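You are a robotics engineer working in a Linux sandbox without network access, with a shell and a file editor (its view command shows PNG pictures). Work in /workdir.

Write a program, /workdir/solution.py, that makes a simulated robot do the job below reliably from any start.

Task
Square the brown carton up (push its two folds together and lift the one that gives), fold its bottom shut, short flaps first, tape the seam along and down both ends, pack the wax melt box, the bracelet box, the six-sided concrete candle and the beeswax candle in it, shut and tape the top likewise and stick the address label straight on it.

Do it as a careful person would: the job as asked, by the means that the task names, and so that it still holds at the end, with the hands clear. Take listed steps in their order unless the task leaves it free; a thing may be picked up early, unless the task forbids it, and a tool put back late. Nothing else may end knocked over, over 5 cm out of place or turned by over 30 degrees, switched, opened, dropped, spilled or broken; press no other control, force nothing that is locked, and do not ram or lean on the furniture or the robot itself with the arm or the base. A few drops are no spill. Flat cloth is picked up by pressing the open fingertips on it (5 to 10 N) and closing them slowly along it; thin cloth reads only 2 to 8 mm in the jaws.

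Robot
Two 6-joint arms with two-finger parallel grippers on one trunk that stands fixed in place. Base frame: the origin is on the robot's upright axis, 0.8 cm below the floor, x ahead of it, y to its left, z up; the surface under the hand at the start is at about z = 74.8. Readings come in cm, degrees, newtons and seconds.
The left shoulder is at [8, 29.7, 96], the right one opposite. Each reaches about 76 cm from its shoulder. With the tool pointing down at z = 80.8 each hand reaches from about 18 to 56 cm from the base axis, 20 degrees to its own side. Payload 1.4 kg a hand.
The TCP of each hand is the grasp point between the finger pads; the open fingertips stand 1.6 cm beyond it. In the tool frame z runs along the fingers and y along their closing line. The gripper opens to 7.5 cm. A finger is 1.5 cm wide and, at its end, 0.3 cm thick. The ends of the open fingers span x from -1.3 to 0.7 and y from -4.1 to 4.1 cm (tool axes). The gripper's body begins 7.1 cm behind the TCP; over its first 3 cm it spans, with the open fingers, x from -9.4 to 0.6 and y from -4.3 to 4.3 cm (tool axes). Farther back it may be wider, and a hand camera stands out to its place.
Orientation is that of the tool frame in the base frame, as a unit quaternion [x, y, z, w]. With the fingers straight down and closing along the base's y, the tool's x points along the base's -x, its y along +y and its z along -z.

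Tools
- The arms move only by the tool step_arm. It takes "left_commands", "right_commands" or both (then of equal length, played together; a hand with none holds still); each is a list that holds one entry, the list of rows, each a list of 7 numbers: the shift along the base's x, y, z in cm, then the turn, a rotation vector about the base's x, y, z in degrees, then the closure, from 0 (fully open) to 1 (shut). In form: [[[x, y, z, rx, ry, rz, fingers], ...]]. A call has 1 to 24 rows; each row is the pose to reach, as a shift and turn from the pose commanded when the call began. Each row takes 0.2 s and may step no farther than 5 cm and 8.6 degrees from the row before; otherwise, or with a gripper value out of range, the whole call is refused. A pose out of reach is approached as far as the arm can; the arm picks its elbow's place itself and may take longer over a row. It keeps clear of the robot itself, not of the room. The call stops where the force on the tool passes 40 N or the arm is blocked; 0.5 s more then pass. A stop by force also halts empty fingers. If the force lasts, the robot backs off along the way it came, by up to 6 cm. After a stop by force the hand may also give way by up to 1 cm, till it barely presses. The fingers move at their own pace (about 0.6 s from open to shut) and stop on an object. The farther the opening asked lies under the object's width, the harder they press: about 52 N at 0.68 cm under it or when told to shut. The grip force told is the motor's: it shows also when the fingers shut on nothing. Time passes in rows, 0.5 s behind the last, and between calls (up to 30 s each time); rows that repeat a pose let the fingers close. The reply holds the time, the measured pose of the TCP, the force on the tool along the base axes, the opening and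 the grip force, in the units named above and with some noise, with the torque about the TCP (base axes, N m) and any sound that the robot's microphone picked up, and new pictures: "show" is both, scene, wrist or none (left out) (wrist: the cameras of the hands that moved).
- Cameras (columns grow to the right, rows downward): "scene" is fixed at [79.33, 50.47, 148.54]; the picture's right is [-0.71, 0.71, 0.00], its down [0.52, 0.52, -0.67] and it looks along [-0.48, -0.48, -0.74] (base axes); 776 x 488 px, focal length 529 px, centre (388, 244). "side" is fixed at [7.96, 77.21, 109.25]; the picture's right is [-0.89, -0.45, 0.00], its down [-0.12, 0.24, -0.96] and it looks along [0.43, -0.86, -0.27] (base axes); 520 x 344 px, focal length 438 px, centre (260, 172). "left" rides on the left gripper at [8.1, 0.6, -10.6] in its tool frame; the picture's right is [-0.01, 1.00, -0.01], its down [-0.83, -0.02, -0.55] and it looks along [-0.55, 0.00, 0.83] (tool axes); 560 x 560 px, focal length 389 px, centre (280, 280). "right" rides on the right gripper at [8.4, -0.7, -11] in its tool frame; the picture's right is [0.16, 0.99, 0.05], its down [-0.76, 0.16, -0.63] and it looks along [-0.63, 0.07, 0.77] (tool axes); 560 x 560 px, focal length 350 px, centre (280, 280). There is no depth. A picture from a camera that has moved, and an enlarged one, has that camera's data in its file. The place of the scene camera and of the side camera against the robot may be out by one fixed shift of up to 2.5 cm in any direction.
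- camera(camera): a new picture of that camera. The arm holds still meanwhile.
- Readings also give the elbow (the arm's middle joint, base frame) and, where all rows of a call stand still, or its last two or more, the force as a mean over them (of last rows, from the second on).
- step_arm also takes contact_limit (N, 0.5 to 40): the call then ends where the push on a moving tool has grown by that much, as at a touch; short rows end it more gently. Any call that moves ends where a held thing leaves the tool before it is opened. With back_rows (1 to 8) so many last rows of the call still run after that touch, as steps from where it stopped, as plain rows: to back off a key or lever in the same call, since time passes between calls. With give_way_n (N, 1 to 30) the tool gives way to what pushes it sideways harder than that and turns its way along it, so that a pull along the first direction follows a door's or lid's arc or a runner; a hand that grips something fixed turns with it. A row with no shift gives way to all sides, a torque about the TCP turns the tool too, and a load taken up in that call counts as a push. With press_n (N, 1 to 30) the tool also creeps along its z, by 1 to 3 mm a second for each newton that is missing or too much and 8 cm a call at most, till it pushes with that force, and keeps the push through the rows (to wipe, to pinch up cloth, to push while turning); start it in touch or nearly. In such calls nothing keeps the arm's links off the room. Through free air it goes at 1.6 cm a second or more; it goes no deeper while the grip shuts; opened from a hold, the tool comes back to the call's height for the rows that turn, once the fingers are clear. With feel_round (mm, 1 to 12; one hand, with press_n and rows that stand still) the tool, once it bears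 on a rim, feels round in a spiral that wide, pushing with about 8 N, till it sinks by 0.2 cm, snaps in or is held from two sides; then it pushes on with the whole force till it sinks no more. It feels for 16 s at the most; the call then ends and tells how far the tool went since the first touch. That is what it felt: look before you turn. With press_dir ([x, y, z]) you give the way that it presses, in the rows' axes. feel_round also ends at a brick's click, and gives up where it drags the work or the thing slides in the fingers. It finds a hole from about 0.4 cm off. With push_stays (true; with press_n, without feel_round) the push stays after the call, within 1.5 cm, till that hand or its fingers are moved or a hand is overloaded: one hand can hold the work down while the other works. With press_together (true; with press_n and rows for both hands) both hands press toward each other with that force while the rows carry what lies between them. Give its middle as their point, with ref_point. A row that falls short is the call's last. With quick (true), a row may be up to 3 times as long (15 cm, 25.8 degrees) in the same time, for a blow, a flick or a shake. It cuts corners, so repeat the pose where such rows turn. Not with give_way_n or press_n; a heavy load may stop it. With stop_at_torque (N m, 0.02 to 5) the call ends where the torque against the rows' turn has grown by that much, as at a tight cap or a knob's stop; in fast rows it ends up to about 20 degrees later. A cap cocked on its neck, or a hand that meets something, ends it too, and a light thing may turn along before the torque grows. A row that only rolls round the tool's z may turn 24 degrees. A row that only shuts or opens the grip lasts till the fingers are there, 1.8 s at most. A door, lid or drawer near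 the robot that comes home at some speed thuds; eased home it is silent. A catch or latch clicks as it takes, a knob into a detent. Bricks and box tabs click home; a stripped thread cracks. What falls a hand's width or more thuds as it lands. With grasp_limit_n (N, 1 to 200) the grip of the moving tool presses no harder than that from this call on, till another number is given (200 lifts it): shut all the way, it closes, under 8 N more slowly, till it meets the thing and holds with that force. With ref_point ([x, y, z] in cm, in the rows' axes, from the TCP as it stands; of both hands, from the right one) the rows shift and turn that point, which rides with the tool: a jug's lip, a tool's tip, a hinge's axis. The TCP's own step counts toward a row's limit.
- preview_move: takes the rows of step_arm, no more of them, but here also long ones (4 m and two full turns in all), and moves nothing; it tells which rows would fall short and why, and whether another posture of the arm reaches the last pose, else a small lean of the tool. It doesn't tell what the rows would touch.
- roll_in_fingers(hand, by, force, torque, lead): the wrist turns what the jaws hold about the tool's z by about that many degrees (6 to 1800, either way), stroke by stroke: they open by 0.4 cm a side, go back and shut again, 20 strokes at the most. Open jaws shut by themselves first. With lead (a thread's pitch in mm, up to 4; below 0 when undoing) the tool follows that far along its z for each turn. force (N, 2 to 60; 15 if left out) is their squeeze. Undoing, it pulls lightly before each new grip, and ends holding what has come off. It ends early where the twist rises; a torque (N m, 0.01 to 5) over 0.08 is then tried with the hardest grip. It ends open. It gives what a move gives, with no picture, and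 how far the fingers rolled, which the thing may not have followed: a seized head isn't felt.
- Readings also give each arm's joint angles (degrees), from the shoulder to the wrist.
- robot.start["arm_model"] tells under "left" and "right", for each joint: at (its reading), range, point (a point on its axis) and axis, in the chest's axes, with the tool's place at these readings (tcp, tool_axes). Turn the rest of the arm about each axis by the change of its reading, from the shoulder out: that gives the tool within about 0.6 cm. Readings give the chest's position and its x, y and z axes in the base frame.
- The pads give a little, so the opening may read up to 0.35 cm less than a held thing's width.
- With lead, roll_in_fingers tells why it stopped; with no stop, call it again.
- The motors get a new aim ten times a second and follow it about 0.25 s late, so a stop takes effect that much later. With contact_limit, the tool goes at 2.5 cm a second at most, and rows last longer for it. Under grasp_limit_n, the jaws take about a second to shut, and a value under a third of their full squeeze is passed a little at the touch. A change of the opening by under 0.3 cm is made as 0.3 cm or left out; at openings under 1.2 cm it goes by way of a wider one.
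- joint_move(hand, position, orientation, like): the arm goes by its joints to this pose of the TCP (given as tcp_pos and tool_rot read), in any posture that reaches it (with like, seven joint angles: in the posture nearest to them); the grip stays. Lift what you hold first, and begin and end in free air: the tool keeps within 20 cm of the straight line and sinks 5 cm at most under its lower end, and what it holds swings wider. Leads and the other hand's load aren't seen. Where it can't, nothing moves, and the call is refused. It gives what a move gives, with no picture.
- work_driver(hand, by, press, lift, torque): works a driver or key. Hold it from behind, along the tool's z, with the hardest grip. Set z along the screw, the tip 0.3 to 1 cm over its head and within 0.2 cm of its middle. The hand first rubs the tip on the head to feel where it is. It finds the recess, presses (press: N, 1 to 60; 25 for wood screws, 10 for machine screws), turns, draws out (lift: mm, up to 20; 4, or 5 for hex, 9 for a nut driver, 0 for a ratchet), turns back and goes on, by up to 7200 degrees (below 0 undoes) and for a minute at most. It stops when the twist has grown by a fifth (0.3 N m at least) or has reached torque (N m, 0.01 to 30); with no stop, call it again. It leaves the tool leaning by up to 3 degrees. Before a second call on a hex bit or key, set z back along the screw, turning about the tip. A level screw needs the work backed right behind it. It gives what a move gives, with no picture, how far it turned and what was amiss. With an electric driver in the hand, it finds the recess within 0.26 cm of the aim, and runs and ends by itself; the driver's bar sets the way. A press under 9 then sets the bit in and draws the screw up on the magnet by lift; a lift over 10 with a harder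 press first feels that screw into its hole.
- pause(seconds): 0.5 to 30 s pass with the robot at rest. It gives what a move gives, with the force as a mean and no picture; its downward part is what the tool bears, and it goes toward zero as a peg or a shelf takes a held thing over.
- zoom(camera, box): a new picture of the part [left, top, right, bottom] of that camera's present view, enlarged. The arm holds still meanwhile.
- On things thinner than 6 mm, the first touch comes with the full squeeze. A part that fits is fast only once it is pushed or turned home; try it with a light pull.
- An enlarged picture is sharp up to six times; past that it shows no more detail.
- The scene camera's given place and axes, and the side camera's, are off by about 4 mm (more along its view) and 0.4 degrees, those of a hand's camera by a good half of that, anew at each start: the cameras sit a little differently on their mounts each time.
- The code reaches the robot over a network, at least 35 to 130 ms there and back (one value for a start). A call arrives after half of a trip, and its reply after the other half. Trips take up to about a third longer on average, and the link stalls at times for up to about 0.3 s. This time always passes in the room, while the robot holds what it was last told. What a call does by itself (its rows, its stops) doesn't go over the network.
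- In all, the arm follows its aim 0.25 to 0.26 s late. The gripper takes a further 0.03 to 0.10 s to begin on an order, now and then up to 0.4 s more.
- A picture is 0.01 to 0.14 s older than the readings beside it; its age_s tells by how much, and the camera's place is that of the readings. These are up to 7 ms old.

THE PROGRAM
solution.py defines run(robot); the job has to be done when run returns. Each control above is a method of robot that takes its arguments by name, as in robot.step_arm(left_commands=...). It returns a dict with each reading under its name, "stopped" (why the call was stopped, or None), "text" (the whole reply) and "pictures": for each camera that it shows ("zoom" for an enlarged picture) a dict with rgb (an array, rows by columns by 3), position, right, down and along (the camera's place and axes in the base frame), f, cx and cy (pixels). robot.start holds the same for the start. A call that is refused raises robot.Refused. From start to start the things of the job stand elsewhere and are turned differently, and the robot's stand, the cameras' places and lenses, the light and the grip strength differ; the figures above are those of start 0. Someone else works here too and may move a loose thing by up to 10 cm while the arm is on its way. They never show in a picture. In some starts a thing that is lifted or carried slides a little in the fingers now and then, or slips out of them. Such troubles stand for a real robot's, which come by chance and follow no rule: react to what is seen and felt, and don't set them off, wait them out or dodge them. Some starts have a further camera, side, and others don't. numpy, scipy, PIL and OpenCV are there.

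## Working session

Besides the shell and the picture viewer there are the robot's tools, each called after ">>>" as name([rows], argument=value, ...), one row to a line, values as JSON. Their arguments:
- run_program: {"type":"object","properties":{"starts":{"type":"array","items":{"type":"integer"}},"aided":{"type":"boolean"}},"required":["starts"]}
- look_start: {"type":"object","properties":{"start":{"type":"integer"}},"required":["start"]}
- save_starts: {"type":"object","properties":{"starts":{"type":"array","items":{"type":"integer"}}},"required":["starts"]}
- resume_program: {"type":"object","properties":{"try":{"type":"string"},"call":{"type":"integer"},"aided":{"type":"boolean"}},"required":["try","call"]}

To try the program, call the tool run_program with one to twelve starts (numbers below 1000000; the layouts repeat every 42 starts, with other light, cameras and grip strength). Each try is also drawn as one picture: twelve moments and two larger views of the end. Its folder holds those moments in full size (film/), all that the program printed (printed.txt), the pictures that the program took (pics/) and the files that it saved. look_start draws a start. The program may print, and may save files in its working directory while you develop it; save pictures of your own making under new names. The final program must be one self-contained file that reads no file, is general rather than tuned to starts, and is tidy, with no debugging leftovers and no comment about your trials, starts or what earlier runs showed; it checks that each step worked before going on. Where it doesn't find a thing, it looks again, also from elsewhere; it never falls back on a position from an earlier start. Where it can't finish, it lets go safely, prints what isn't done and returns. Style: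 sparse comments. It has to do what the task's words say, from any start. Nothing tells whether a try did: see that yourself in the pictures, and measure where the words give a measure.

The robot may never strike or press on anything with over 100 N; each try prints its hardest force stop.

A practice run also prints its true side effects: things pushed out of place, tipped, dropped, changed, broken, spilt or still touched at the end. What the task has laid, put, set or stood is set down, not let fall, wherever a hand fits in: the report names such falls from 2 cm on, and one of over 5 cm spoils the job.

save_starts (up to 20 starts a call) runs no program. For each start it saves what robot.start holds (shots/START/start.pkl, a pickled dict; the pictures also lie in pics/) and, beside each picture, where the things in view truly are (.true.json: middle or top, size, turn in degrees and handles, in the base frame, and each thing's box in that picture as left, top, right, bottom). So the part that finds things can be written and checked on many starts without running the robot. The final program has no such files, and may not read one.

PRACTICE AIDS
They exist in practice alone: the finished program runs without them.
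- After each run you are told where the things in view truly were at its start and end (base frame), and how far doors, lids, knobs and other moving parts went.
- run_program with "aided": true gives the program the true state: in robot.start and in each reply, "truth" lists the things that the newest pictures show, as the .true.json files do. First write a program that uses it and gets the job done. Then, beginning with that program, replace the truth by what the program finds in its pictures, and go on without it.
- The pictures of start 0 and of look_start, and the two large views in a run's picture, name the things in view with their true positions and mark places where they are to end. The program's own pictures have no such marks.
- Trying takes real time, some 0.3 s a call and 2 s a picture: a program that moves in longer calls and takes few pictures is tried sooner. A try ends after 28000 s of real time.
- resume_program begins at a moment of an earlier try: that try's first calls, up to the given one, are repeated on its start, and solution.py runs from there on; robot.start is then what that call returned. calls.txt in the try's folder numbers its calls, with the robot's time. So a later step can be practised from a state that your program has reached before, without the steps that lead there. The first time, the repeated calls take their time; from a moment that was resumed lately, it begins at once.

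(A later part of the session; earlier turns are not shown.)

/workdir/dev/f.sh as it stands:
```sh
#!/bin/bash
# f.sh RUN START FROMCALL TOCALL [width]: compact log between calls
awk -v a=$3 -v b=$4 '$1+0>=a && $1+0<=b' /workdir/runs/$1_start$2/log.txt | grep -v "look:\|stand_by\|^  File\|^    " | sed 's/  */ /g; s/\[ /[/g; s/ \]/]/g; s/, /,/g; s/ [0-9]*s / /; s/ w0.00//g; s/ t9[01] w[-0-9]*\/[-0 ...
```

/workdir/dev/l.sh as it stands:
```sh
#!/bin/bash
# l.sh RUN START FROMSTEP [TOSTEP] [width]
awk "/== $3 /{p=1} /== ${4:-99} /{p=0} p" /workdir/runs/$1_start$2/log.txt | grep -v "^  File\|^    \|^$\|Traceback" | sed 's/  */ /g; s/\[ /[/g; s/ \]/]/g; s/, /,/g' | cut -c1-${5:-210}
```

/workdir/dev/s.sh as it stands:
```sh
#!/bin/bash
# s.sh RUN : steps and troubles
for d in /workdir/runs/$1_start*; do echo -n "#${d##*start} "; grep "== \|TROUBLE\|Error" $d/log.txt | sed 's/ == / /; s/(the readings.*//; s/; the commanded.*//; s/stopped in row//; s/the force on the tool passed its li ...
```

>>> run_program(starts=[0,1,2,5,6,8,10,11], aided=true)

```text
start 0: the program ran to its end; ended at 891 s after 441 calls; force stops 5, the hardest at 49 N; side effects: parcel carton left top is still touched; parcel carton right top is still touched; picture: runs/073_start0/film.png
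truly, at the start (base frame, cm): brown carton middle [42.5, 2.2, 75.0], turned -105.0 degrees; wax melt box middle [27.2, 27.2, 76.1], turned -126.0 degrees; brown carton inside top [37.9, 3.4, 82.6], turned -105.0 degrees; bracelet box middle [52.2, 29.0, 76.2], turned 141.0 degrees; six-sided concrete candle middle [38.9, 31.5, 77.0], turned 159.0 degrees; beeswax candle middle [33.1, 36.9, 78.6], turned -90.0 degrees; address label middle [43.3, -48.4, 82.3], turned -105.0 degrees; brown carton back bottom flap middle [29.7, -9.9, 75.9], turned to 0.0 degrees (shut 90.0, open 0.0); brown carton right bottom flap middle [29.3, -12.9, 75.2], turned to -0.0 degrees (shut 90.0, open 0.0); brown carton back wall middle [38.6, -12.3, 75.9], turned to 178.0 degrees (shut 90.0, open 0.0); brown carton front bottom flap middle [33.7, 4.5, 75.0], turned to 0.0 degrees (shut 90.0, open 0.0); brown carton left bottom flap middle [34.8, 7.4, 75.6], turned to 0.0 degrees (shut 90.0, open 0.0); brown carton left wall middle [43.3, 5.1, 75.6], turned to 2.0 degrees (shut 90.0, open 0.0); brown carton back top flap middle [47.4, -14.7, 75.9], turned to 0.0 degrees (shut 90.0, open 0.0); brown carton front top flap middle [51.3, -0.2, 75.0], turned to 0.0 degrees (shut 90.0, open 0.0); brown carton left top flap middle [51.7, 2.8, 75.6], turned to 0.0 degrees (shut 90.0, open 0.0)
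truly, at the end (base frame, cm): brown carton middle [31.3, 12.0, 80.3], turned 70.0 degrees; wax melt box middle [40.4, 15.2, 76.8], turned 70.0 degrees; brown carton inside top [38.5, 9.3, 75.6], turned 70.0 degrees; bracelet box middle [40.4, 15.2, 79.5], turned 71.0 degrees; six-sided concrete candle middle [37.7, 2.5, 77.7], turned 161.0 degrees; beeswax candle middle [37.5, 8.7, 79.2], turned -32.0 degrees; address label middle [43.3, -48.4, 82.3], turned -105.0 degrees; brown carton right top flap middle [42.2, 19.3, 89.0], turned to 2.6 degrees (shut 90.0, open 0.0); brown carton left top flap middle [34.9, -0.4, 89.0], turned to 2.3 degrees (shut 90.0, open 0.0); brown carton right wall middle [42.3, 19.5, 80.3], turned to 88.9 degrees (shut 90.0, open 0.0); brown carton left wall middle [34.8, -0.6, 80.3], turned to 88.9 degrees (shut 90.0, open 0.0); brown carton front top flap middle [32.1, 11.7, 89.3], turned to 13.5 degrees (shut 90.0, open 0.0); brown carton back top flap middle [45.7, 6.9, 89.4], turned to 0.5 degrees (shut 90.0, open 0.0); brown carton right bottom flap middle [41.0, 15.9, 75.3], turned to 89.9 degrees (shut 90.0, open 0.0); brown carton left bottom flap middle [36.1, 3.0, 75.3], turned to 89.9 degrees (shut 90.0, open 0.0); brown carton back wall middle [45.8, 6.9, 80.3], turned to 91.1 degrees (shut 90.0, open 0.0)
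truly, parts that move: brown carton back bottom flap turns from 90 (shut) to 0 (open) degrees: 0 at the start, -13.1 to 90.9 on the way, 90.2 at the end; brown carton right bottom flap turns from 90 (shut) to 0 (open) degrees: -0 at the start, -0 to 155.4 on the way, 89.9 at the end; brown carton back wall turns from 90 (shut) to 0 (open) degrees: 178 at the start, 47.2 to 178 on the way, 91.1 at the end; brown carton front bottom flap turns from 90 (shut) to 0 (open) degrees: 0 at the start, -0.8 to 90.6 on the way, 90.2 at the end; brown carton left bottom flap turns from 90 (shut) to 0 (open) degrees: 0 at the start, 0 to 150.4 on the way, 89.9 at the end; brown carton left wall turns from 90 (shut) to 0 (open) degrees: 2 at the start, 2 to 132.8 on the way, 88.9 at the end; brown carton back top flap turns from 90 (shut) to 0 (open) degrees: 0 at the start, -0.9 to 6.6 on the way, 0.5 at the end; brown carton front top flap turns from 90 (shut) to 0 (open) degrees: 0 at the start, -1.2 to 19.5 on the way, 13.5 at the end
FAILED 10 fold_top_short_flaps Failed('stopped in row 23 (right hand): the force on the tool passed its limit at 47 N (the readings are from after the stop); the commanded pose is now the measured one')
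cpu 64 s, 350 MB

start 1: the program ran to its end; ended at 1055 s after 514 calls; force stops 0; side effects: none; picture: runs/073_start1/film.png
truly, at the start (base frame, cm): brown carton middle [39.3, 11.7, 73.7], turned -92.0 degrees; wax melt box middle [46.1, 38.5, 74.8], turned -168.0 degrees; brown carton inside top [34.6, 11.9, 81.4], turned -92.0 degrees; bracelet box middle [60.2, 24.2, 75.0], turned -57.0 degrees; six-sided concrete candle middle [31.4, 34.4, 75.5], turned -82.0 degrees; beeswax candle middle [35.9, 46.3, 77.1], turned -26.0 degrees; address label middle [39.1, -45.5, 81.0], turned -99.0 degrees; brown carton back bottom flap middle [29.5, -2.9, 74.6], turned to 0.0 degrees (shut 90.0, open 0.0); brown carton right bottom flap middle [29.8, -6.0, 74.0], turned to -0.0 degrees (shut 90.0, open 0.0); brown carton back wall middle [38.6, -3.3, 74.6], turned to 178.0 degrees (shut 90.0, open 0.0); brown carton front bottom flap middle [30.2, 12.0, 73.7], turned to 0.0 degrees (shut 90.0, open 0.0); brown carton left bottom flap middle [30.7, 15.0, 74.3], turned to 0.0 degrees (shut 90.0, open 0.0); brown carton left wall middle [39.4, 14.7, 74.3], turned to 2.0 degrees (shut 90.0, open 0.0); brown carton back top flap middle [47.8, -3.7, 74.6], turned to 0.0 degrees (shut 90.0, open 0.0); brown carton right top flap middle [47.2, -6.7, 74.0], turned to -0.0 degrees (shut 90.0, open 0.0); brown carton front top flap middle [48.4, 11.3, 73.7], turned to 0.0 degrees (shut 90.0, open 0.0)
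truly, at the end (base frame, cm): brown carton middle [43.2, 4.8, 79.0], turned 33.0 degrees; wax melt box middle [52.2, 1.7, 75.5], turned 33.0 degrees; brown carton inside top [47.4, -1.6, 74.3], turned 33.0 degrees; bracelet box middle [52.8, 1.3, 78.3], turned -146.0 degrees; six-sided concrete candle middle [41.6, -6.2, 76.3], turned 177.0 degrees; beeswax candle middle [45.9, -1.2, 77.6], turned 1.0 degrees; address label middle [46.7, -4.3, 84.5], turned -54.0 degrees; red tape gun middle [27.1, -36.0, 76.4], turned 44.0 degrees; label feeder middle [41.7, -46.0, 77.3], turned -99.0 degrees; brown carton left wall middle [38.7, -7.4, 79.0], turned to 88.2 degrees (shut 90.0, open 0.0); brown carton left top flap middle [41.8, -5.2, 83.9], turned to 90.0 degrees (shut 90.0, open 0.0)
truly, parts that move: brown carton back bottom flap turns from 90 (shut) to 0 (open) degrees: 0 at the start, -12.6 to 90.7 on the way, 90 at the end; brown carton right bottom flap turns from 90 (shut) to 0 (open) degrees: -0 at the start, -0 to 156.8 on the way, 89.8 at the end; brown carton back wall turns from 90 (shut) to 0 (open) degrees: 178 at the start, 48.2 to 178 on the way, 91.8 at the end; brown carton front bottom flap turns from 90 (shut) to 0 (open) degrees: 0 at the start, -1.6 to 90.5 on the way, 90 at the end; brown carton left bottom flap turns from 90 (shut) to 0 (open) degrees: 0 at the start, 0 to 148.3 on the way, 89.7 at the end; brown carton left wall turns from 90 (shut) to 0 (open) degrees: 2 at the start, 2 to 131.8 on the way, 88.2 at the end; brown carton back top flap turns from 90 (shut) to 0 (open) degrees: 0 at the start, -2.5 to 90.3 on the way, 90.3 at the end; brown carton right top flap turns from 90 (shut) to 0 (open) degrees: -0 at the start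, -110.1 to 97.3 on the way, 90 at the end
cpu 64 s, 347 MB

start 2: the program ran to its end; ended at 812 s after 434 calls; force stops 3, the hardest at 48 N; side effects: parcel carton left top is still touched; parcel carton right top is still touched; picture: runs/073_start2/film.png
truly, at the start (base frame, cm): brown carton middle [47.5, 6.8, 74.3], turned -91.0 degrees; wax melt box middle [50.8, 45.7, 75.5], turned -172.0 degrees; brown carton inside top [42.8, 7.0, 82.0], turned -91.0 degrees; bracelet box middle [61.2, 30.7, 75.7], turned -45.0 degrees; six-sided concrete candle middle [49.0, 27.1, 76.3], turned 179.0 degrees; beeswax candle middle [38.6, 22.5, 78.0], turned 14.0 degrees; address label middle [51.1, -45.8, 81.6], turned -73.0 degrees; brown carton back bottom flap middle [38.0, -7.9, 75.2], turned to 0.0 degrees (shut 90.0, open 0.0); brown carton right bottom flap middle [38.3, -10.9, 74.6], turned to -0.0 degrees (shut 90.0, open 0.0); brown carton front bottom flap middle [38.4, 7.1, 74.3], turned to 0.0 degrees (shut 90.0, open 0.0); brown carton left bottom flap middle [38.8, 10.1, 75.0], turned to 0.0 degrees (shut 90.0, open 0.0); brown carton back wall middle [47.1, -8.1, 75.2], turned to 178.0 degrees (shut 90.0, open 0.0); brown carton right wall middle [47.0, -11.2, 74.6], turned to 2.0 degrees (shut 90.0, open 0.0); brown carton left wall middle [47.6, 9.8, 75.0], turned to 2.0 degrees (shut 90.0, open 0.0); brown carton back top flap middle [56.3, -8.4, 75.2], turned to 0.0 degrees (shut 90.0, open 0.0); brown carton right top flap middle [55.8, -11.4, 74.6], turned to -0.0 degrees (shut 90.0, open 0.0)
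truly, at the end (base frame, cm): brown carton middle [39.5, 9.4, 79.6], turned 65.0 degrees; wax melt box middle [48.9, 11.3, 76.2], turned 66.0 degrees; brown carton inside top [46.4, 6.2, 74.9], turned 65.0 degrees; bracelet box middle [49.4, 11.3, 79.1], turned -113.0 degrees; six-sided concrete candle middle [44.0, 0.0, 77.1], turned 156.0 degrees; beeswax candle middle [45.3, 5.8, 78.6], turned -90.0 degrees; address label middle [51.1, -45.8, 81.6], turned -73.0 degrees; brown carton right top flap middle [50.8, 15.8, 88.4], turned to 2.5 degrees (shut 90.0, open 0.0); brown carton left top flap middle [42.0, -3.3, 88.4], turned to 2.4 degrees (shut 90.0, open 0.0); brown carton right wall middle [50.9, 15.9, 79.6], turned to 89.6 degrees (shut 90.0, open 0.0); brown carton left wall middle [42.0, -3.5, 79.6], turned to 89.6 degrees (shut 90.0, open 0.0); brown carton front top flap middle [39.5, 9.4, 88.7], turned to 0.5 degrees (shut 90.0, open 0.0); brown carton back top flap middle [53.3, 3.1, 88.7], turned to 2.8 degrees (shut 90.0, open 0.0); brown carton right bottom flap middle [49.3, 12.5, 74.7], turned to 90.0 degrees (shut 90.0, open 0.0); brown carton left bottom flap middle [43.6, 0.0, 74.7], turned to 90.0 degrees (shut 90.0, open 0.0); brown carton back wall middle [53.4, 3.0, 79.6], turned to 90.4 degrees (shut 90.0, open 0.0)
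truly, parts that move: brown carton back bottom flap turns from 90 (shut) to 0 (open) degrees: 0 at the start, -12.9 to 91.1 on the way, 90.3 at the end; brown carton right bottom flap turns from 90 (shut) to 0 (open) degrees: -0 at the start, -0 to 149.2 on the way, 90 at the end; brown carton front bottom flap turns from 90 (shut) to 0 (open) degrees: 0 at the start, 0 to 90.7 on the way, 90.3 at the end; brown carton left bottom flap turns from 90 (shut) to 0 (open) degrees: 0 at the start, 0 to 152.2 on the way, 90 at the end; brown carton back wall turns from 90 (shut) to 0 (open) degrees: 178 at the start, 45 to 178 on the way, 90.4 at the end; brown carton right wall turns from 90 (shut) to 0 (open) degrees: 2 at the start, 2 to 135 on the way, 89.6 at the end; brown carton left wall turns from 90 (shut) to 0 (open) degrees: 2 at the start, 2 to 135 on the way, 89.6 at the end; brown carton back top flap turns from 90 (shut) to 0 (open) degrees: 0 at the start, -0.6 to 15.5 on the way, 2.8 at the end
FAILED 10 fold_top_short_flaps Failed('stopped in row 24 (right hand): the force on the tool passed its limit at 45 N (the readings are from after the stop); the commanded pose is now the measured one')
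cpu 64 s, 385 MB

start 5: the program ran to its end; ended at 876 s after 454 calls; force stops 0; side effects: parcel carton left top is still touched; parcel carton back top is still touched; picture: runs/073_start5/film.png
truly, at the start (base frame, cm): brown carton middle [37.4, 10.6, 74.8], turned -70.0 degrees; wax melt box middle [58.1, 46.6, 76.0], turned 171.0 degrees; brown carton inside top [33.0, 8.9, 82.4], turned -70.0 degrees; bracelet box middle [38.8, 35.9, 76.2], turned 9.0 degrees; six-sided concrete candle middle [35.8, 49.9, 76.9], turned -63.0 degrees; beeswax candle middle [28.9, 29.8, 78.7], turned -63.0 degrees; address label middle [57.2, -42.5, 82.1], turned -85.0 degrees; brown carton back bottom flap middle [34.0, -6.7, 75.7], turned to 0.0 degrees (shut 90.0, open 0.0); brown carton front bottom flap middle [28.8, 7.4, 74.8], turned to 0.0 degrees (shut 90.0, open 0.0); brown carton right bottom flap middle [35.4, -9.4, 75.0], turned to -0.0 degrees (shut 90.0, open 0.0); brown carton left bottom flap middle [28.1, 10.4, 75.4], turned to 0.0 degrees (shut 90.0, open 0.0); brown carton back wall middle [42.6, -3.5, 75.7], turned to 178.0 degrees (shut 90.0, open 0.0); brown carton right wall middle [43.6, -6.3, 75.0], turned to 2.0 degrees (shut 90.0, open 0.0); brown carton left wall middle [36.3, 13.4, 75.4], turned to 2.0 degrees (shut 90.0, open 0.0); brown carton back top flap middle [51.2, -0.3, 75.7], turned to 0.0 degrees (shut 90.0, open 0.0); brown carton front top flap middle [46.0, 13.7, 74.8], turned to 0.0 degrees (shut 90.0, open 0.0)
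truly, at the end (base frame, cm): brown carton middle [44.9, 4.8, 80.1], turned 35.0 degrees; wax melt box middle [54.0, 1.8, 76.7], turned 37.0 degrees; brown carton inside top [49.3, -1.5, 75.4], turned 35.0 degrees; bracelet box middle [54.9, 2.1, 79.6], turned -147.0 degrees; six-sided concrete candle middle [43.9, -6.1, 77.6], turned -117.0 degrees; beeswax candle middle [46.6, -0.5, 79.3], turned 148.0 degrees; address label middle [57.2, -42.5, 82.1], turned -85.0 degrees; brown carton right top flap middle [55.2, 2.5, 85.4], turned to 84.9 degrees (shut 90.0, open 0.0); brown carton front top flap middle [45.0, 4.7, 89.2], turned to 1.2 degrees (shut 90.0, open 0.0); brown carton back top flap middle [53.7, -6.9, 89.2], turned to 11.1 degrees (shut 90.0, open 0.0); brown carton right wall middle [58.3, 4.8, 80.1], turned to 88.1 degrees (shut 90.0, open 0.0); brown carton left top flap middle [43.8, -5.3, 85.7], turned to 80.1 degrees (shut 90.0, open 0.0); brown carton back wall middle [54.2, -7.5, 80.1], turned to 91.9 degrees (shut 90.0, open 0.0); brown carton right bottom flap middle [55.2, 2.5, 75.1], turned to 89.8 degrees (shut 90.0, open 0.0); brown carton front bottom flap middle [47.1, 1.7, 74.8], turned to 90.1 degrees (shut 90.0, open 0.0); brown carton back bottom flap middle [52.0, -4.4, 74.8], turned to 90.1 degrees (shut 90.0, open 0.0)
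truly, parts that move: brown carton back bottom flap turns from 90 (shut) to 0 (open) degrees: 0 at the start, -12.9 to 90.6 on the way, 90.1 at the end; brown carton front bottom flap turns from 90 (shut) to 0 (open) degrees: 0 at the start, -1.5 to 90.4 on the way, 90.1 at the end; brown carton right bottom flap turns from 90 (shut) to 0 (open) degrees: -0 at the start, -0 to 155.7 on the way, 89.8 at the end; brown carton left bottom flap turns from 90 (shut) to 0 (open) degrees: 0 at the start, 0 to 148.9 on the way, 89.8 at the end; brown carton back wall turns from 90 (shut) to 0 (open) degrees: 178 at the start, 49 to 178 on the way, 91.9 at the end; brown carton right wall turns from 90 (shut) to 0 (open) degrees: 2 at the start, 2 to 131 on the way, 88.1 at the end; brown carton left wall turns from 90 (shut) to 0 (open) degrees: 2 at the start, 2 to 131 on the way, 88.1 at the end; brown carton back top flap turns from 90 (shut) to 0 (open) degrees: 0 at the start, -2.6 to 25.9 on the way, 11.1 at the end
FAILED 11 fold_long_flaps Failed('row 1 (row 1: the arm would meet the other arm; short by 1.4 cm and 0.0 degrees)')
cpu 63 s, 347 MB

start 6: the program ran to its end; ended at 952 s after 469 calls; force stops 0; side effects: parcel carton right top is still touched; parcel carton left top is still touched; parcel carton back top is still touched; picture: runs/073_start6/film.png
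truly, at the start (base frame, cm): brown carton middle [53.4, 17.7, 74.9], turned -100.0 degrees; wax melt box middle [59.7, 49.2, 76.1], turned -142.0 degrees; brown carton inside top [48.7, 18.5, 82.5], turned -100.0 degrees; bracelet box middle [45.2, 54.6, 76.3], turned -43.0 degrees; six-sided concrete candle middle [54.9, 34.6, 76.7], turned -73.0 degrees; beeswax candle middle [36.1, 41.5, 78.2], turned -71.0 degrees; address label middle [63.5, -34.0, 82.2], turned -105.0 degrees; brown carton back bottom flap middle [41.9, 4.5, 75.8], turned to 0.0 degrees (shut 90.0, open 0.0); brown carton back wall middle [50.9, 3.0, 75.8], turned to 178.0 degrees (shut 90.0, open 0.0); brown carton front bottom flap middle [44.4, 19.3, 74.9], turned to 0.0 degrees (shut 90.0, open 0.0); brown carton left bottom flap middle [45.3, 22.2, 75.5], turned to 0.0 degrees (shut 90.0, open 0.0); red tape gun middle [55.9, -17.5, 77.6], turned 45.0 degrees; brown carton back top flap middle [59.9, 1.4, 75.8], turned to 0.0 degrees (shut 90.0, open 0.0); brown carton left wall middle [53.9, 20.7, 75.5], turned to 2.0 degrees (shut 90.0, open 0.0)
truly, at the end (base frame, cm): brown carton middle [44.8, 4.5, 80.2], turned 34.0 degrees; wax melt box middle [53.5, 1.3, 76.8], turned 35.0 degrees; brown carton inside top [49.0, -1.9, 75.5], turned 34.0 degrees; bracelet box middle [53.3, 1.1, 79.8], turned -146.0 degrees; six-sided concrete candle middle [43.3, -6.5, 77.4], turned 64.0 degrees; beeswax candle middle [47.1, -1.4, 78.8], turned -99.0 degrees; address label middle [63.5, -34.0, 82.2], turned -105.0 degrees; brown carton right top flap middle [54.8, 1.9, 85.4], turned to 85.8 degrees (shut 90.0, open 0.0); brown carton front top flap middle [44.8, 4.4, 89.3], turned to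 1.0 degrees (shut 90.0, open 0.0); brown carton back top flap middle [52.3, -6.5, 88.7], turned to 33.3 degrees (shut 90.0, open 0.0); brown carton right wall middle [58.0, 4.1, 80.2], turned to 89.4 degrees (shut 90.0, open 0.0); brown carton left top flap middle [43.4, -5.7, 85.2], turned to 88.9 degrees (shut 90.0, open 0.0); brown carton right bottom flap middle [54.8, 1.9, 75.2], turned to 89.8 degrees (shut 90.0, open 0.0); brown carton back wall middle [53.5, -8.2, 80.2], turned to 90.6 degrees (shut 90.0, open 0.0); brown carton front bottom flap middle [46.9, 1.3, 74.9], turned to 90.1 degrees (shut 90.0, open 0.0); brown carton back bottom flap middle [51.3, -5.0, 74.9], turned to 90.1 degrees (shut 90.0, open 0.0)
truly, parts that move: brown carton back bottom flap turns from 90 (shut) to 0 (open) degrees: 0 at the start, -13.3 to 91.2 on the way, 90.1 at the end; brown carton back wall turns from 90 (shut) to 0 (open) degrees: 178 at the start, 45 to 178 on the way, 90.6 at the end; brown carton front bottom flap turns from 90 (shut) to 0 (open) degrees: 0 at the start, -0.8 to 90.8 on the way, 90.1 at the end; brown carton left bottom flap turns from 90 (shut) to 0 (open) degrees: 0 at the start, 0 to 150.3 on the way, 89.8 at the end; brown carton back top flap turns from 90 (shut) to 0 (open) degrees: 0 at the start, -0.6 to 33.3 on the way, 33.3 at the end; brown carton left wall turns from 90 (shut) to 0 (open) degrees: 2 at the start, 2 to 135 on the way, 89.4 at the end; brown carton left top flap turns from 90 (shut) to 0 (open) degrees: 0 at the start, -123 to 107.4 on the way, 88.9 at the end; brown carton front top flap turns from 90 (shut) to 0 (open) degrees: 0 at the start, -1.8 to 7.7 on the way, 1 at the end
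FAILED 11 fold_long_flaps Failed('row 1 (row 1: the arm would meet the other arm; short by 1.5 cm and 0.0 degrees)')
cpu 61 s, 347 MB

start 8: the program ran to its end; ended at 566 s after 260 calls; force stops 1, the hardest at 40 N; side effects: parcel carton back bottom is still touched; picture: runs/073_start8/film.png
truly, at the start (base frame, cm): brown carton middle [48.3, 11.8, 75.0], turned -90.0 degrees; wax melt box middle [50.5, 42.8, 76.1], turned -143.0 degrees; brown carton inside top [43.5, 11.7, 82.7], turned -90.0 degrees; bracelet box middle [42.1, 31.2, 76.3], turned 163.0 degrees; six-sided concrete candle middle [53.7, 30.1, 77.1], turned 91.0 degrees; beeswax candle middle [26.6, 33.5, 78.9], turned 109.0 degrees; address label middle [56.5, -45.3, 82.3], turned -107.0 degrees; brown carton back bottom flap middle [39.2, -3.3, 75.9], turned to 0.0 degrees (shut 90.0, open 0.0); brown carton right bottom flap middle [39.5, -6.3, 75.3], turned to -0.0 degrees (shut 90.0, open 0.0); brown carton left bottom flap middle [39.5, 14.8, 75.7], turned to 0.0 degrees (shut 90.0, open 0.0); brown carton front bottom flap middle [39.1, 11.7, 75.0], turned to 0.0 degrees (shut 90.0, open 0.0); brown carton back wall middle [48.3, -3.2, 75.9], turned to 178.0 degrees (shut 90.0, open 0.0); brown carton right wall middle [48.3, -6.3, 75.3], turned to 2.0 degrees (shut 90.0, open 0.0); brown carton left wall middle [48.3, 14.8, 75.7], turned to 2.0 degrees (shut 90.0, open 0.0); brown carton left top flap middle [57.0, 14.8, 75.7], turned to 0.0 degrees (shut 90.0, open 0.0); brown carton back top flap middle [57.4, -3.2, 75.9], turned to 0.0 degrees (shut 90.0, open 0.0)
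truly, at the end (base frame, cm): brown carton middle [49.1, -0.2, 87.7], turned -138.0 degrees; wax melt box middle [50.5, 42.8, 76.1], turned -143.0 degrees; brown carton inside top [54.3, -5.9, 92.3], turned -138.0 degrees; bracelet box middle [36.2, 41.0, 76.3], turned 138.0 degrees; six-sided concrete candle middle [56.5, 33.8, 77.1], turned 120.0 degrees; beeswax candle middle [26.6, 33.5, 78.9], turned 109.0 degrees; address label middle [56.5, -45.3, 82.3], turned -107.0 degrees; brown carton back bottom flap middle [56.4, -9.2, 92.9], turned to 89.4 degrees (shut 90.0, open 0.0); brown carton back wall middle [58.9, -12.0, 87.5], turned to 92.5 degrees (shut 90.0, open 0.0); brown carton right bottom flap middle [49.1, -10.8, 92.3], turned to 93.6 degrees (shut 90.0, open 0.0); brown carton left bottom flap middle [59.1, -1.4, 92.6], turned to 89.6 degrees (shut 90.0, open 0.0); brown carton front bottom flap middle [51.2, -2.5, 95.3], turned to 53.0 degrees (shut 90.0, open 0.0); brown carton left wall middle [62.0, 1.1, 87.6], turned to 87.5 degrees (shut 90.0, open 0.0); brown carton right wall middle [46.1, -13.2, 87.6], turned to 87.5 degrees (shut 90.0, open 0.0); brown carton back top flap middle [58.2, -11.2, 78.5], turned to 14.1 degrees (shut 90.0, open 0.0); brown carton left top flap middle [61.8, 1.1, 78.9], turned to 1.4 degrees (shut 90.0, open 0.0)
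truly, parts that move: brown carton back bottom flap turns from 90 (shut) to 0 (open) degrees: 0 at the start, -10.9 to 90.6 on the way, 89.4 at the end; brown carton right bottom flap turns from 90 (shut) to 0 (open) degrees: -0 at the start, -0 to 155 on the way, 93.6 at the end; brown carton left bottom flap turns from 90 (shut) to 0 (open) degrees: 0 at the start, 0 to 148.2 on the way, 89.6 at the end; brown carton front bottom flap turns from 90 (shut) to 0 (open) degrees: 0 at the start, -1.9 to 90.5 on the way, 53 at the end; brown carton back wall turns from 90 (shut) to 0 (open) degrees: 178 at the start, 49.4 to 178 on the way, 92.5 at the end; brown carton right wall turns from 90 (shut) to 0 (open) degrees: 2 at the start, 2 to 130.6 on the way, 87.5 at the end; brown carton left wall turns from 90 (shut) to 0 (open) degrees: 2 at the start, 2 to 130.6 on the way, 87.5 at the end; brown carton left top flap turns from 90 (shut) to 0 (open) degrees: 0 at the start, 0 to 1.9 on the way, 1.4 at the end
FAILED 5 fold_long_flaps Failed('stopped in row 11 (right hand): the force on the tool passed its limit at 40 N (the readings are from after the stop); the commanded pose is now the measured one')
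cpu 104 s, 385 MB

start 10: the program ran to its end; ended at 1082 s after 544 calls; force stops 0; side effects: none; picture: runs/073_start10/film.png
truly, at the start (base frame, cm): brown carton middle [34.2, 3.5, 73.4], turned -70.0 degrees; wax melt box middle [45.5, 31.8, 74.6], turned 41.0 degrees; brown carton inside top [29.7, 1.9, 81.0], turned -70.0 degrees; bracelet box middle [58.9, 37.0, 74.8], turned 144.0 degrees; six-sided concrete candle middle [26.5, 27.0, 75.4], turned 138.0 degrees; beeswax candle middle [34.6, 21.1, 77.2], turned -16.0 degrees; address label middle [43.9, -46.9, 80.7], turned -93.0 degrees; brown carton back bottom flap middle [30.7, -13.7, 74.3], turned to 0.0 degrees (shut 90.0, open 0.0); brown carton front bottom flap middle [25.6, 0.4, 73.4], turned to 0.0 degrees (shut 90.0, open 0.0); brown carton left bottom flap middle [24.9, 3.4, 74.0], turned to 0.0 degrees (shut 90.0, open 0.0); brown carton left wall middle [33.1, 6.4, 74.0], turned to 2.0 degrees (shut 90.0, open 0.0); brown carton left top flap middle [41.4, 9.4, 74.0], turned to 0.0 degrees (shut 90.0, open 0.0); brown carton right bottom flap middle [32.1, -16.4, 73.6], turned to -0.0 degrees (shut 90.0, open 0.0); brown carton back wall middle [39.3, -10.5, 74.3], turned to 178.0 degrees (shut 90.0, open 0.0); brown carton front top flap middle [42.7, 6.7, 73.4], turned to 0.0 degrees (shut 90.0, open 0.0); brown carton back top flap middle [47.9, -7.4, 74.3], turned to 0.0 degrees (shut 90.0, open 0.0)
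truly, at the end (base frame, cm): brown carton middle [43.0, 6.1, 78.7], turned 33.0 degrees; wax melt box middle [52.0, 2.5, 75.3], turned -146.0 degrees; brown carton inside top [47.2, -0.3, 74.0], turned 33.0 degrees; bracelet box middle [52.1, 2.8, 78.2], turned 33.0 degrees; six-sided concrete candle middle [42.1, -4.4, 76.2], turned 180.0 degrees; beeswax candle middle [46.0, -0.3, 77.7], turned -162.0 degrees; address label middle [46.2, -2.6, 84.2], turned -57.0 degrees; red tape gun middle [30.0, -39.0, 76.1], turned 45.0 degrees; label feeder middle [46.5, -47.1, 76.9], turned -93.0 degrees; brown carton left wall middle [38.5, -6.0, 78.7], turned to 87.6 degrees (shut 90.0, open 0.0); brown carton left top flap middle [41.6, -3.8, 83.6], turned to 90.0 degrees (shut 90.0, open 0.0)
truly, parts that move: brown carton back bottom flap turns from 90 (shut) to 0 (open) degrees: 0 at the start, -13 to 90.7 on the way, 90 at the end; brown carton front bottom flap turns from 90 (shut) to 0 (open) degrees: 0 at the start, -1.5 to 90.4 on the way, 90 at the end; brown carton left bottom flap turns from 90 (shut) to 0 (open) degrees: 0 at the start, 0 to 149.6 on the way, 89.7 at the end; brown carton left wall turns from 90 (shut) to 0 (open) degrees: 2 at the start, 2 to 130.2 on the way, 87.6 at the end; brown carton left top flap turns from 90 (shut) to 0 (open) degrees: 0 at the start, -110 to 98.4 on the way, 90 at the end; brown carton right bottom flap turns from 90 (shut) to 0 (open) degrees: -0 at the start, -0 to 155.6 on the way, 89.7 at the end; brown carton back wall turns from 90 (shut) to 0 (open) degrees: 178 at the start, 49.8 to 178 on the way, 92.4 at the end; brown carton front top flap turns from 90 (shut) to 0 (open) degrees: 0 at the start,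 -1.1 to 90.3 on the way, 90.2 at the end
cpu 67 s, 348 MB

start 11: the program ran to its end; ended at 1093 s after 561 calls; force stops 0; side effects: none; picture: runs/073_start11/film.png
truly, at the start (base frame, cm): brown carton middle [43.7, 5.2, 75.1], turned -80.0 degrees; wax melt box middle [50.9, 42.6, 76.2], turned 25.0 degrees; brown carton inside top [39.1, 4.3, 82.8], turned -80.0 degrees; bracelet box middle [40.1, 33.8, 76.4], turned -14.0 degrees; six-sided concrete candle middle [49.1, 29.4, 76.9], turned 143.0 degrees; beeswax candle middle [64.2, 22.1, 78.5], turned 83.0 degrees; address label middle [34.9, -45.6, 82.4], turned -101.0 degrees; brown carton front bottom flap middle [34.8, 3.5, 75.1], turned to 0.0 degrees (shut 90.0, open 0.0); brown carton back bottom flap middle [37.5, -11.2, 76.0], turned to 0.0 degrees (shut 90.0, open 0.0); brown carton left bottom flap middle [34.6, 6.6, 75.7], turned to 0.0 degrees (shut 90.0, open 0.0); brown carton right bottom flap middle [38.4, -14.1, 75.3], turned to -0.0 degrees (shut 90.0, open 0.0); brown carton left wall middle [43.2, 8.1, 75.7], turned to 2.0 degrees (shut 90.0, open 0.0); brown carton back wall middle [46.4, -9.6, 76.0], turned to 178.0 degrees (shut 90.0, open 0.0); brown carton left top flap middle [51.8, 9.7, 75.7], turned to 0.0 degrees (shut 90.0, open 0.0); red tape gun middle [43.1, -25.4, 77.8], turned -23.0 degrees; brown carton front top flap middle [52.7, 6.8, 75.1], turned to 0.0 degrees (shut 90.0, open 0.0)
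truly, at the end (base frame, cm): brown carton middle [44.4, 4.8, 80.4], turned 37.0 degrees; wax melt box middle [53.5, 2.1, 76.9], turned -143.0 degrees; brown carton inside top [49.0, -1.4, 75.7], turned 37.0 degrees; bracelet box middle [53.5, 2.1, 79.7], turned -143.0 degrees; six-sided concrete candle middle [43.7, -5.9, 77.6], turned 128.0 degrees; beeswax candle middle [47.5, -0.9, 79.0], turned 107.0 degrees; address label middle [48.0, -4.1, 86.0], turned -52.0 degrees; label feeder middle [37.4, -46.1, 78.7], turned -101.0 degrees; red tape gun middle [55.3, -44.8, 77.8], turned -90.0 degrees; brown carton left wall middle [40.5, -7.7, 80.4], turned to 89.5 degrees (shut 90.0, open 0.0); brown carton left top flap middle [43.5, -5.4, 85.3], turned to 90.0 degrees (shut 90.0, open 0.0)
truly, parts that move: brown carton front bottom flap turns from 90 (shut) to 0 (open) degrees: 0 at the start, -1.5 to 90.6 on the way, 90 at the end; brown carton back bottom flap turns from 90 (shut) to 0 (open) degrees: 0 at the start, -13 to 90.9 on the way, 90 at the end; brown carton left bottom flap turns from 90 (shut) to 0 (open) degrees: 0 at the start, 0 to 148.5 on the way, 89.7 at the end; brown carton right bottom flap turns from 90 (shut) to 0 (open) degrees: -0 at the start, -0 to 155.1 on the way, 89.7 at the end; brown carton left wall turns from 90 (shut) to 0 (open) degrees: 2 at the start, 2 to 134.2 on the way, 89.5 at the end; brown carton back wall turns from 90 (shut) to 0 (open) degrees: 178 at the start, 45.8 to 178 on the way, 90.5 at the end; brown carton left top flap turns from 90 (shut) to 0 (open) degrees: 0 at the start, -115.3 to 102.6 on the way, 90 at the end; brown carton front top flap turns from 90 (shut) to 0 (open) degrees: 0 at the start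, -1.4 to 90.3 on the way, 90.2 at the end
cpu 68 s, 347 MB
```

```bash
cd /workdir; dev/s.sh 073
```

```text
#0 0:0@0s 1:42@80s 2:70@128s 3:103@214s 4:115@243s 5:132@280s 6:173@378s 7:228@487s 8:243@530s 9:269@586s [279 609s !!TROUBLE the wax melt box is not in the fingers] [330 700s !!TROUBLE  5 (left hand):  47 N ] 10:380@792s [389 812s !!TROUBLE  7 (right hand):  44 N ] [406 836s !!TROUBLE  23 (right hand):  46 N ] [424 864s !!TROUBLE  6 (right hand):  49 N ] [441 891s !!TROUBLE  23 (right hand):  47 N ] 
#1 0:0@0s 1:41@78s 2:68@119s 3:118@228s 4:130@258s 5:147@294s 6:187@388s 7:242@490s 8:256@531s 9:282@586s 10:371@742s 11:388@780s 12:430@884s 13:485@984s 
#10 0:0@0s 1:42@80s 2:81@138s 3:154@285s 4:165@312s 5:182@350s 6:222@441s 7:278@546s 8:292@587s 9:318@640s 10:402@780s 11:419@819s 12:461@920s 13:516@1014s 
#11 0:0@0s 1:41@77s 2:84@138s 3:157@284s 4:169@313s 5:186@348s 6:226@438s 7:280@535s 8:294@575s 9:320@629s 10:418@786s 11:435@825s 12:477@926s 13:532@1027s 
#2 0:0@0s 1:58@96s 2:98@160s 3:131@241s 4:144@272s 5:161@310s 6:201@402s 7:256@499s 8:271@540s 9:297@593s 10:381@733s [386 738s !!TROUBLE no free way for the left arm] [400 763s !!TROUBLE  13 (right hand):  48 N ] [417 788s !!TROUBLE  24 (right hand):  45 N ] [434 812s !!TROUBLE  24 (right hand):  45 N ] 
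#5 0:0@0s 1:41@75s 2:56@98s 3:130@248s 4:141@274s 5:158@310s 6:199@401s 7:254@501s 8:268@540s 9:294@594s 10:389@750s 11:406@788s [429 836s !!TROUBLE row 1 (row 1: the arm would meet the other arm; short by 1.4 cm and 0.0 degrees)] [446 869s !!TROUBLE row 1 (row 1: the arm would meet the other arm; short by 1.4 cm and 0.0 degrees)] [450 872s !!TROUBLE row 1 (row 1: the arm would meet the other arm; short by 1.4 cm and 0.0 degrees)] [454 876s !!TROUBLE row 1 (row 1: the arm would meet the other arm; short by 1.4 cm and 0.0 degrees)] 
#6 0:0@0s 1:41@79s 2:69@130s 3:115@235s 4:127@264s 5:144@301s 6:184@392s 7:239@494s 8:253@534s 9:279@590s 10:378@763s 11:395@804s [418 854s !!TROUBLE row 1 (row 1: the arm would meet the other arm; short by 1.4 cm and 0.0 degrees)] [435 886s !!TROUBLE row 1 (row 1: the arm would meet the other arm; short by 1.4 cm and 0.0 degrees)] [452 920s !!TROUBLE row 1 (row 1: the arm would meet the other arm; short by 1.4 cm and 0.0 degrees)] [469 952s !!TROUBLE row 1 (row 1: the arm would meet the other arm; short by 1.5 cm and 0.0 degrees)] 
#8 0:0@0s 1:58@100s 2:98@164s 3:159@305s 4:171@335s 5:188@380s [227 486s !!TROUBLE the carton is not standing as it should] [246 533s !!TROUBLE row 1 (row 1: the arm would meet the other arm; short by 0.7 cm and 2.0 degrees)] [254 545s !!TROUBLE the carton is not standing as it should] [260 566s !!TROUBLE  11 (right hand):  40 N ] 
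```

```bash
cd /workdir; dev/f.sh 073 0 380 407 190 's/ B[-0-9,]*//'; echo; dev/f.sh 073 2 381 401 190 's/ B[-0-9,]*//'; echo; dev/f.sh 073 0 243 269 190 's/ B[-0-9,]*//' | grep "site\|watch"
```

```text
380 == 10 fold_top_short_flaps
385 watch 0.6 [39.3 9.8 74.6 68.3 91. 13.7 -67.2 0.9 -62.7 90.] ERR[0.4 -0.1 -0.] 0 C[31.7,12.7,80.3] y68 T-66,-62,13,0
386 bend_short_flaps:1535 L[45.2 28.9 85.1] F[-6 -2 0] m15 C[31.7,12.7,80.3] y68 T-66,-62,13,0 
387 bend_short_flaps:1535 R[29.6 -8.1 84.1] F[0 1 3] m3 C[31.7,12.7,80.3] y68 T-66,-62,13,0 
389 bend_short_flaps:1538 !!STOP stopped in row 7 (right hand): the force on the tool passed its limit at 44 N 
389 !!TROUBLE stopped in row 7 (right hand): the force on the tool passed its limit at 44 N 
390 withdraw:1997 R[32.3 0.6 96.1] F[0 -2 -3] m23 C[31.7,12.8,80.3] y69 T-16,3,13,0 
391 withdraw:1997 L[41. 21. 96.5] F[1 -1 -3] m20 C[31.7,12.7,80.3] y69 T-16,-14,13,0 
398 watch 0.64 [39.4 10. 74.6 68.7 91. 13.7 -17.5 0.7 -15. 90.] ERR[0.5 -0.1 -0.] -0 C[31.7,12.7,80.3] y69 T-16,-14,13,0
403 watch 0.64 [39.4 9.9 74.6 68.6 91.1 13.5 -17.2 0.7 -14.7 90.] ERR[0.5 -0.1 -0.] -0 C[31.7,12.7,80.3] y69 T-16,-14,13,0
404 bend_short_flaps:1535 L[44. 26.9 92.] F[-8 -1 -1] m11 C[31.7,12.7,80.3] y69 T-16,-14,13,0 
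405 bend_short_flaps:1535 R[31.1 -5.7 91.4] F[4 3 1] m23 C[31.7,12.7,80.3] y69 T-16,-14,13,0 
406 bend_short_flaps:1538 !!STOP stopped in row 23 (right hand): the force on the tool passed its limit at 46 N 
406 !!TROUBLE stopped in row 23 (right hand): the force on the tool passed its limit at 46 N 
407 withdraw:1997 R[33.5 0.4 99.5] F[-5 -7 -4] m13 C[31.6,12.7,80.3] y69 T-15,3,13,0 

381 == 10 fold_top_short_flaps
386 watch 0.61 [46.8 6.7 73.9 64.1 90.3 0.8 -68.5 3.8 -65.5 90.] ERR[0.2 -0. -0.1] 0 C[39.7,10.0,79.6] y64 T-67,-65,0,3
386 !!TROUBLE no free way for the left arm
391 watch 0.62 [46.9 6.6 73.9 64.3 90. 0.9 -68.6 3.8 -65.3 90.] ERR[0.3 -0. -0.1] 0 C[39.7,10.0,79.6] y64 T-67,-65,0,3
396 watch 0.61 [46.8 6.7 73.9 64.1 90.3 0.7 -67.9 3.7 -65.7 90.] ERR[0.2 0. -0.1] 0 C[39.7,10.0,79.6] y64 T-67,-65,0,3
397 bend_short_flaps:1535 L[52.3 25.3 78.7] F[8 0 -4] m-3 C[39.7,10.0,79.6] y64 T-67,-65,0,3 
398 bend_short_flaps:1535 R[36.1 -10.5 83.2] F[5 0 -1] m13 C[39.7,10.0,79.6] y64 T-67,-65,0,- 
400 bend_short_flaps:1538 !!STOP stopped in row 13 (right hand): the force on the tool passed its limit at 48 N 
400 !!TROUBLE stopped in row 13 (right hand): the force on the tool passed its limit at 48 N 
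401 withdraw:1997 R[39.4 -2.1 95.1] F[-1 -1 -3] m20 C[39.8,10.0,79.6] y65 T-16,2,0,3 

243 site [40. 12. 74.61 70.] flaw 0.3 cost 1.4 [46. 12. 44. 22. 12. 37. 7.] [37. 9. 46. 37. 27.]
257 watch 0.62 [40.7 12.2 74.6 68.6 91. 0.5 1.5 0.8 0.4 90.] ERR[0.4 -0. -0.] -0 C[33.1,14.9,80.3] y69 T1,-0,0,1
268 watch 0.66 [41. 12.2 74.6 68.4 91. 0.6 -67.6 0.9 -63.5 90.] ERR[0.5 -0.1 -0.] -1 C[33.3,15.0,80.3] y69 T-66,-62,0,0
```

```bash
cd /workdir && dev/f.sh 073 0 269 282 150 's/ B[-0-9,]*//'; echo ...; dev/f.sh 073 0 318 340 170 's/ B[-0-9,]*//'; echo; for s in 1 2 5 6 10 11; do echo "# $s"; dev/l.sh 073 $s 8 11 | grep " T[-0-9]" | awk '{n=split($0,a," T"); split(a[n],b,","); k=b[3]" "(b[4]+0); if(b[3]!="-" && b[4]!~/^- /&& (b[3]>1||b[4]+0>1) && k!=l){print $1,$3,a[n]; l=k}}' | head -4; done
```

```text
269 == 9 pack
272 see wax melt box 0.77 [27.16 27.16 74.61 54.11 0. 0. 0.95] ERR[-0. -0. -0.2] 0 k1.00
272 pack wax melt box [5.72 0. 0.7 0.] flaw 0.5 pick 0.6 [34. 34. 34. 26.] [0.77 1.04 1. 1.73] -5.0 2.692283226476525 -10.0 6.0
273 pick:1094 L[25.5 25.1 81.5] F[-1 -1 2] w7.02 m11 C[33.3,15.0,80.3] y69 T-,-62,0,- 
274 see wax melt box 0.78 [27.45 27.28 74.61 53.93 0. 0. 0.95] ERR[0.2 0.1 -0.2] -0 k1.00
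274 see wax melt box 0.8 [27.34 27.23 74.61 53.94 0. 0. 0.95] ERR[0.1 0. -0.2] -0 k1.00
277 pick:1098 L[25.8 25.4 77.1] F[0 -1 2] w7.02 m9 C[33.3,15.0,80.3] y69 T-,-62,0,- 
278 take:1067 L[26. 25.3 77.] F[0 0 2] m9 C[33.3,15.0,80.3] y69 T-,-62,0,- 
279 take:1069 L[26. 25.3 77.] F[-2 2 2] w6.95 m9 C[33.3,15.0,80.3] y69 T-,-62,0,- 
279 !!TROUBLE the wax melt box is not in the fingers
280 withdraw:1997 L[26.6 24.7 87.3] F[1 1 -3] w6.95 m10 C[33.3,15.0,80.3] y69 T-,-62,0,0 
...
318 refine 0.36839296543359606 [0.43 0.12 0. 1.16 -1.26 2.42 0. 0.93 0.19 0.] ERR[0.5 0.1 -0.] 1
319 pack_one:1905 L[42.8 18.1 87.6] F[-1 1 2] w5.27 m20 C[33.3,15.0,80.3] y69 T-,-62,0,0 
320 pack_one:1907 L[42.8 18.2 79.6] F[-1 1 3] w5.27 m27 C[33.3,15.0,80.3] y69 T-,-62,0,0 
321 release:1078 L[42.8 18.2 79.6] F[-1 0 2] w6.26 m27 C[33.3,15.0,80.3] y69 T-,-62,0,0 
322 pack_one:1910 L[43. 18. 87.] F[-1 0 -2] w6.26 m20 C[33.3,15.0,80.3] y69 T-,-62,0,0 
325 see bracelet box 0.77 [42.78 17.95 77.81 69.64 0. 0. 0.94] ERR[0.4 -0. -0.3] -0 k0.99
325 packed [5.83 0.3 3.2 0.02] [5.95 0.27 3.2 0.]
327 see concrete candle 0.65 [38.99 31.42 74.61 8.55 0. 0. 1.] ERR[0.1 -0.1 -0.2] -0 k0.98
327 pack concrete candle [-6.91 -1.5 0.7 -120.] flaw 0.1 pick 5.4 [19. 19. 19. 19.] [1.03 1.36 1.16 2.34] -10.0 0.0 0.0 -11.0
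329 see concrete candle 0.68 [39.02 31.44 74.61 67.24 0. 0. 1.] ERR[0.1 -0.1 -0.2] -2 k0.98
329 shift concrete candle [46. 36. 74.61 60.] flaw 0.0 price 0.1 [41. 29. 32. 23.] -5.0 0.0
330 pick:1094 !!STOP stopped in row 5 (left hand): the force on the tool passed its limit at 47 N 
330 !!TROUBLE stopped in row 5 (left hand): the force on the tool passed its limit at 47 N 
331 withdraw:1997 L[34.5 34.1 93.8] F[0 0 -2] w6.97 m5 C[31.8,12.7,80.3] y68 T-,-62,13,0 
337 watch 0.61 [39.4 9.9 74.6 68.3 90.9 13.9 -65.6 1.2 -63.4 90.] ERR[0.4 -0.1 -0.] 0 C[31.8,12.7,80.3] y68 T-66,-62,13,0
340 see concrete candle 0.67 [39.03 31.56 74.61 68.32 0. 0. 1.] ERR[0.1 0.1 -0.2] -1 k0.98
340 pack concrete candle [-6.91 -1.5 0.7 0.] flaw 0.9 pick 5.3 [12. 12. 12. 12.] [0.6 1.28 0.78 1.95] 0.0 0.0 0.0 -6.0

# 1
# 2
272 stand_by:744 1,-0,0,3 
277 carry:1565 1,-0,0,2 
278 carry:1567 1,-0,0,3 
# 5
# 6
# 10
# 11
```

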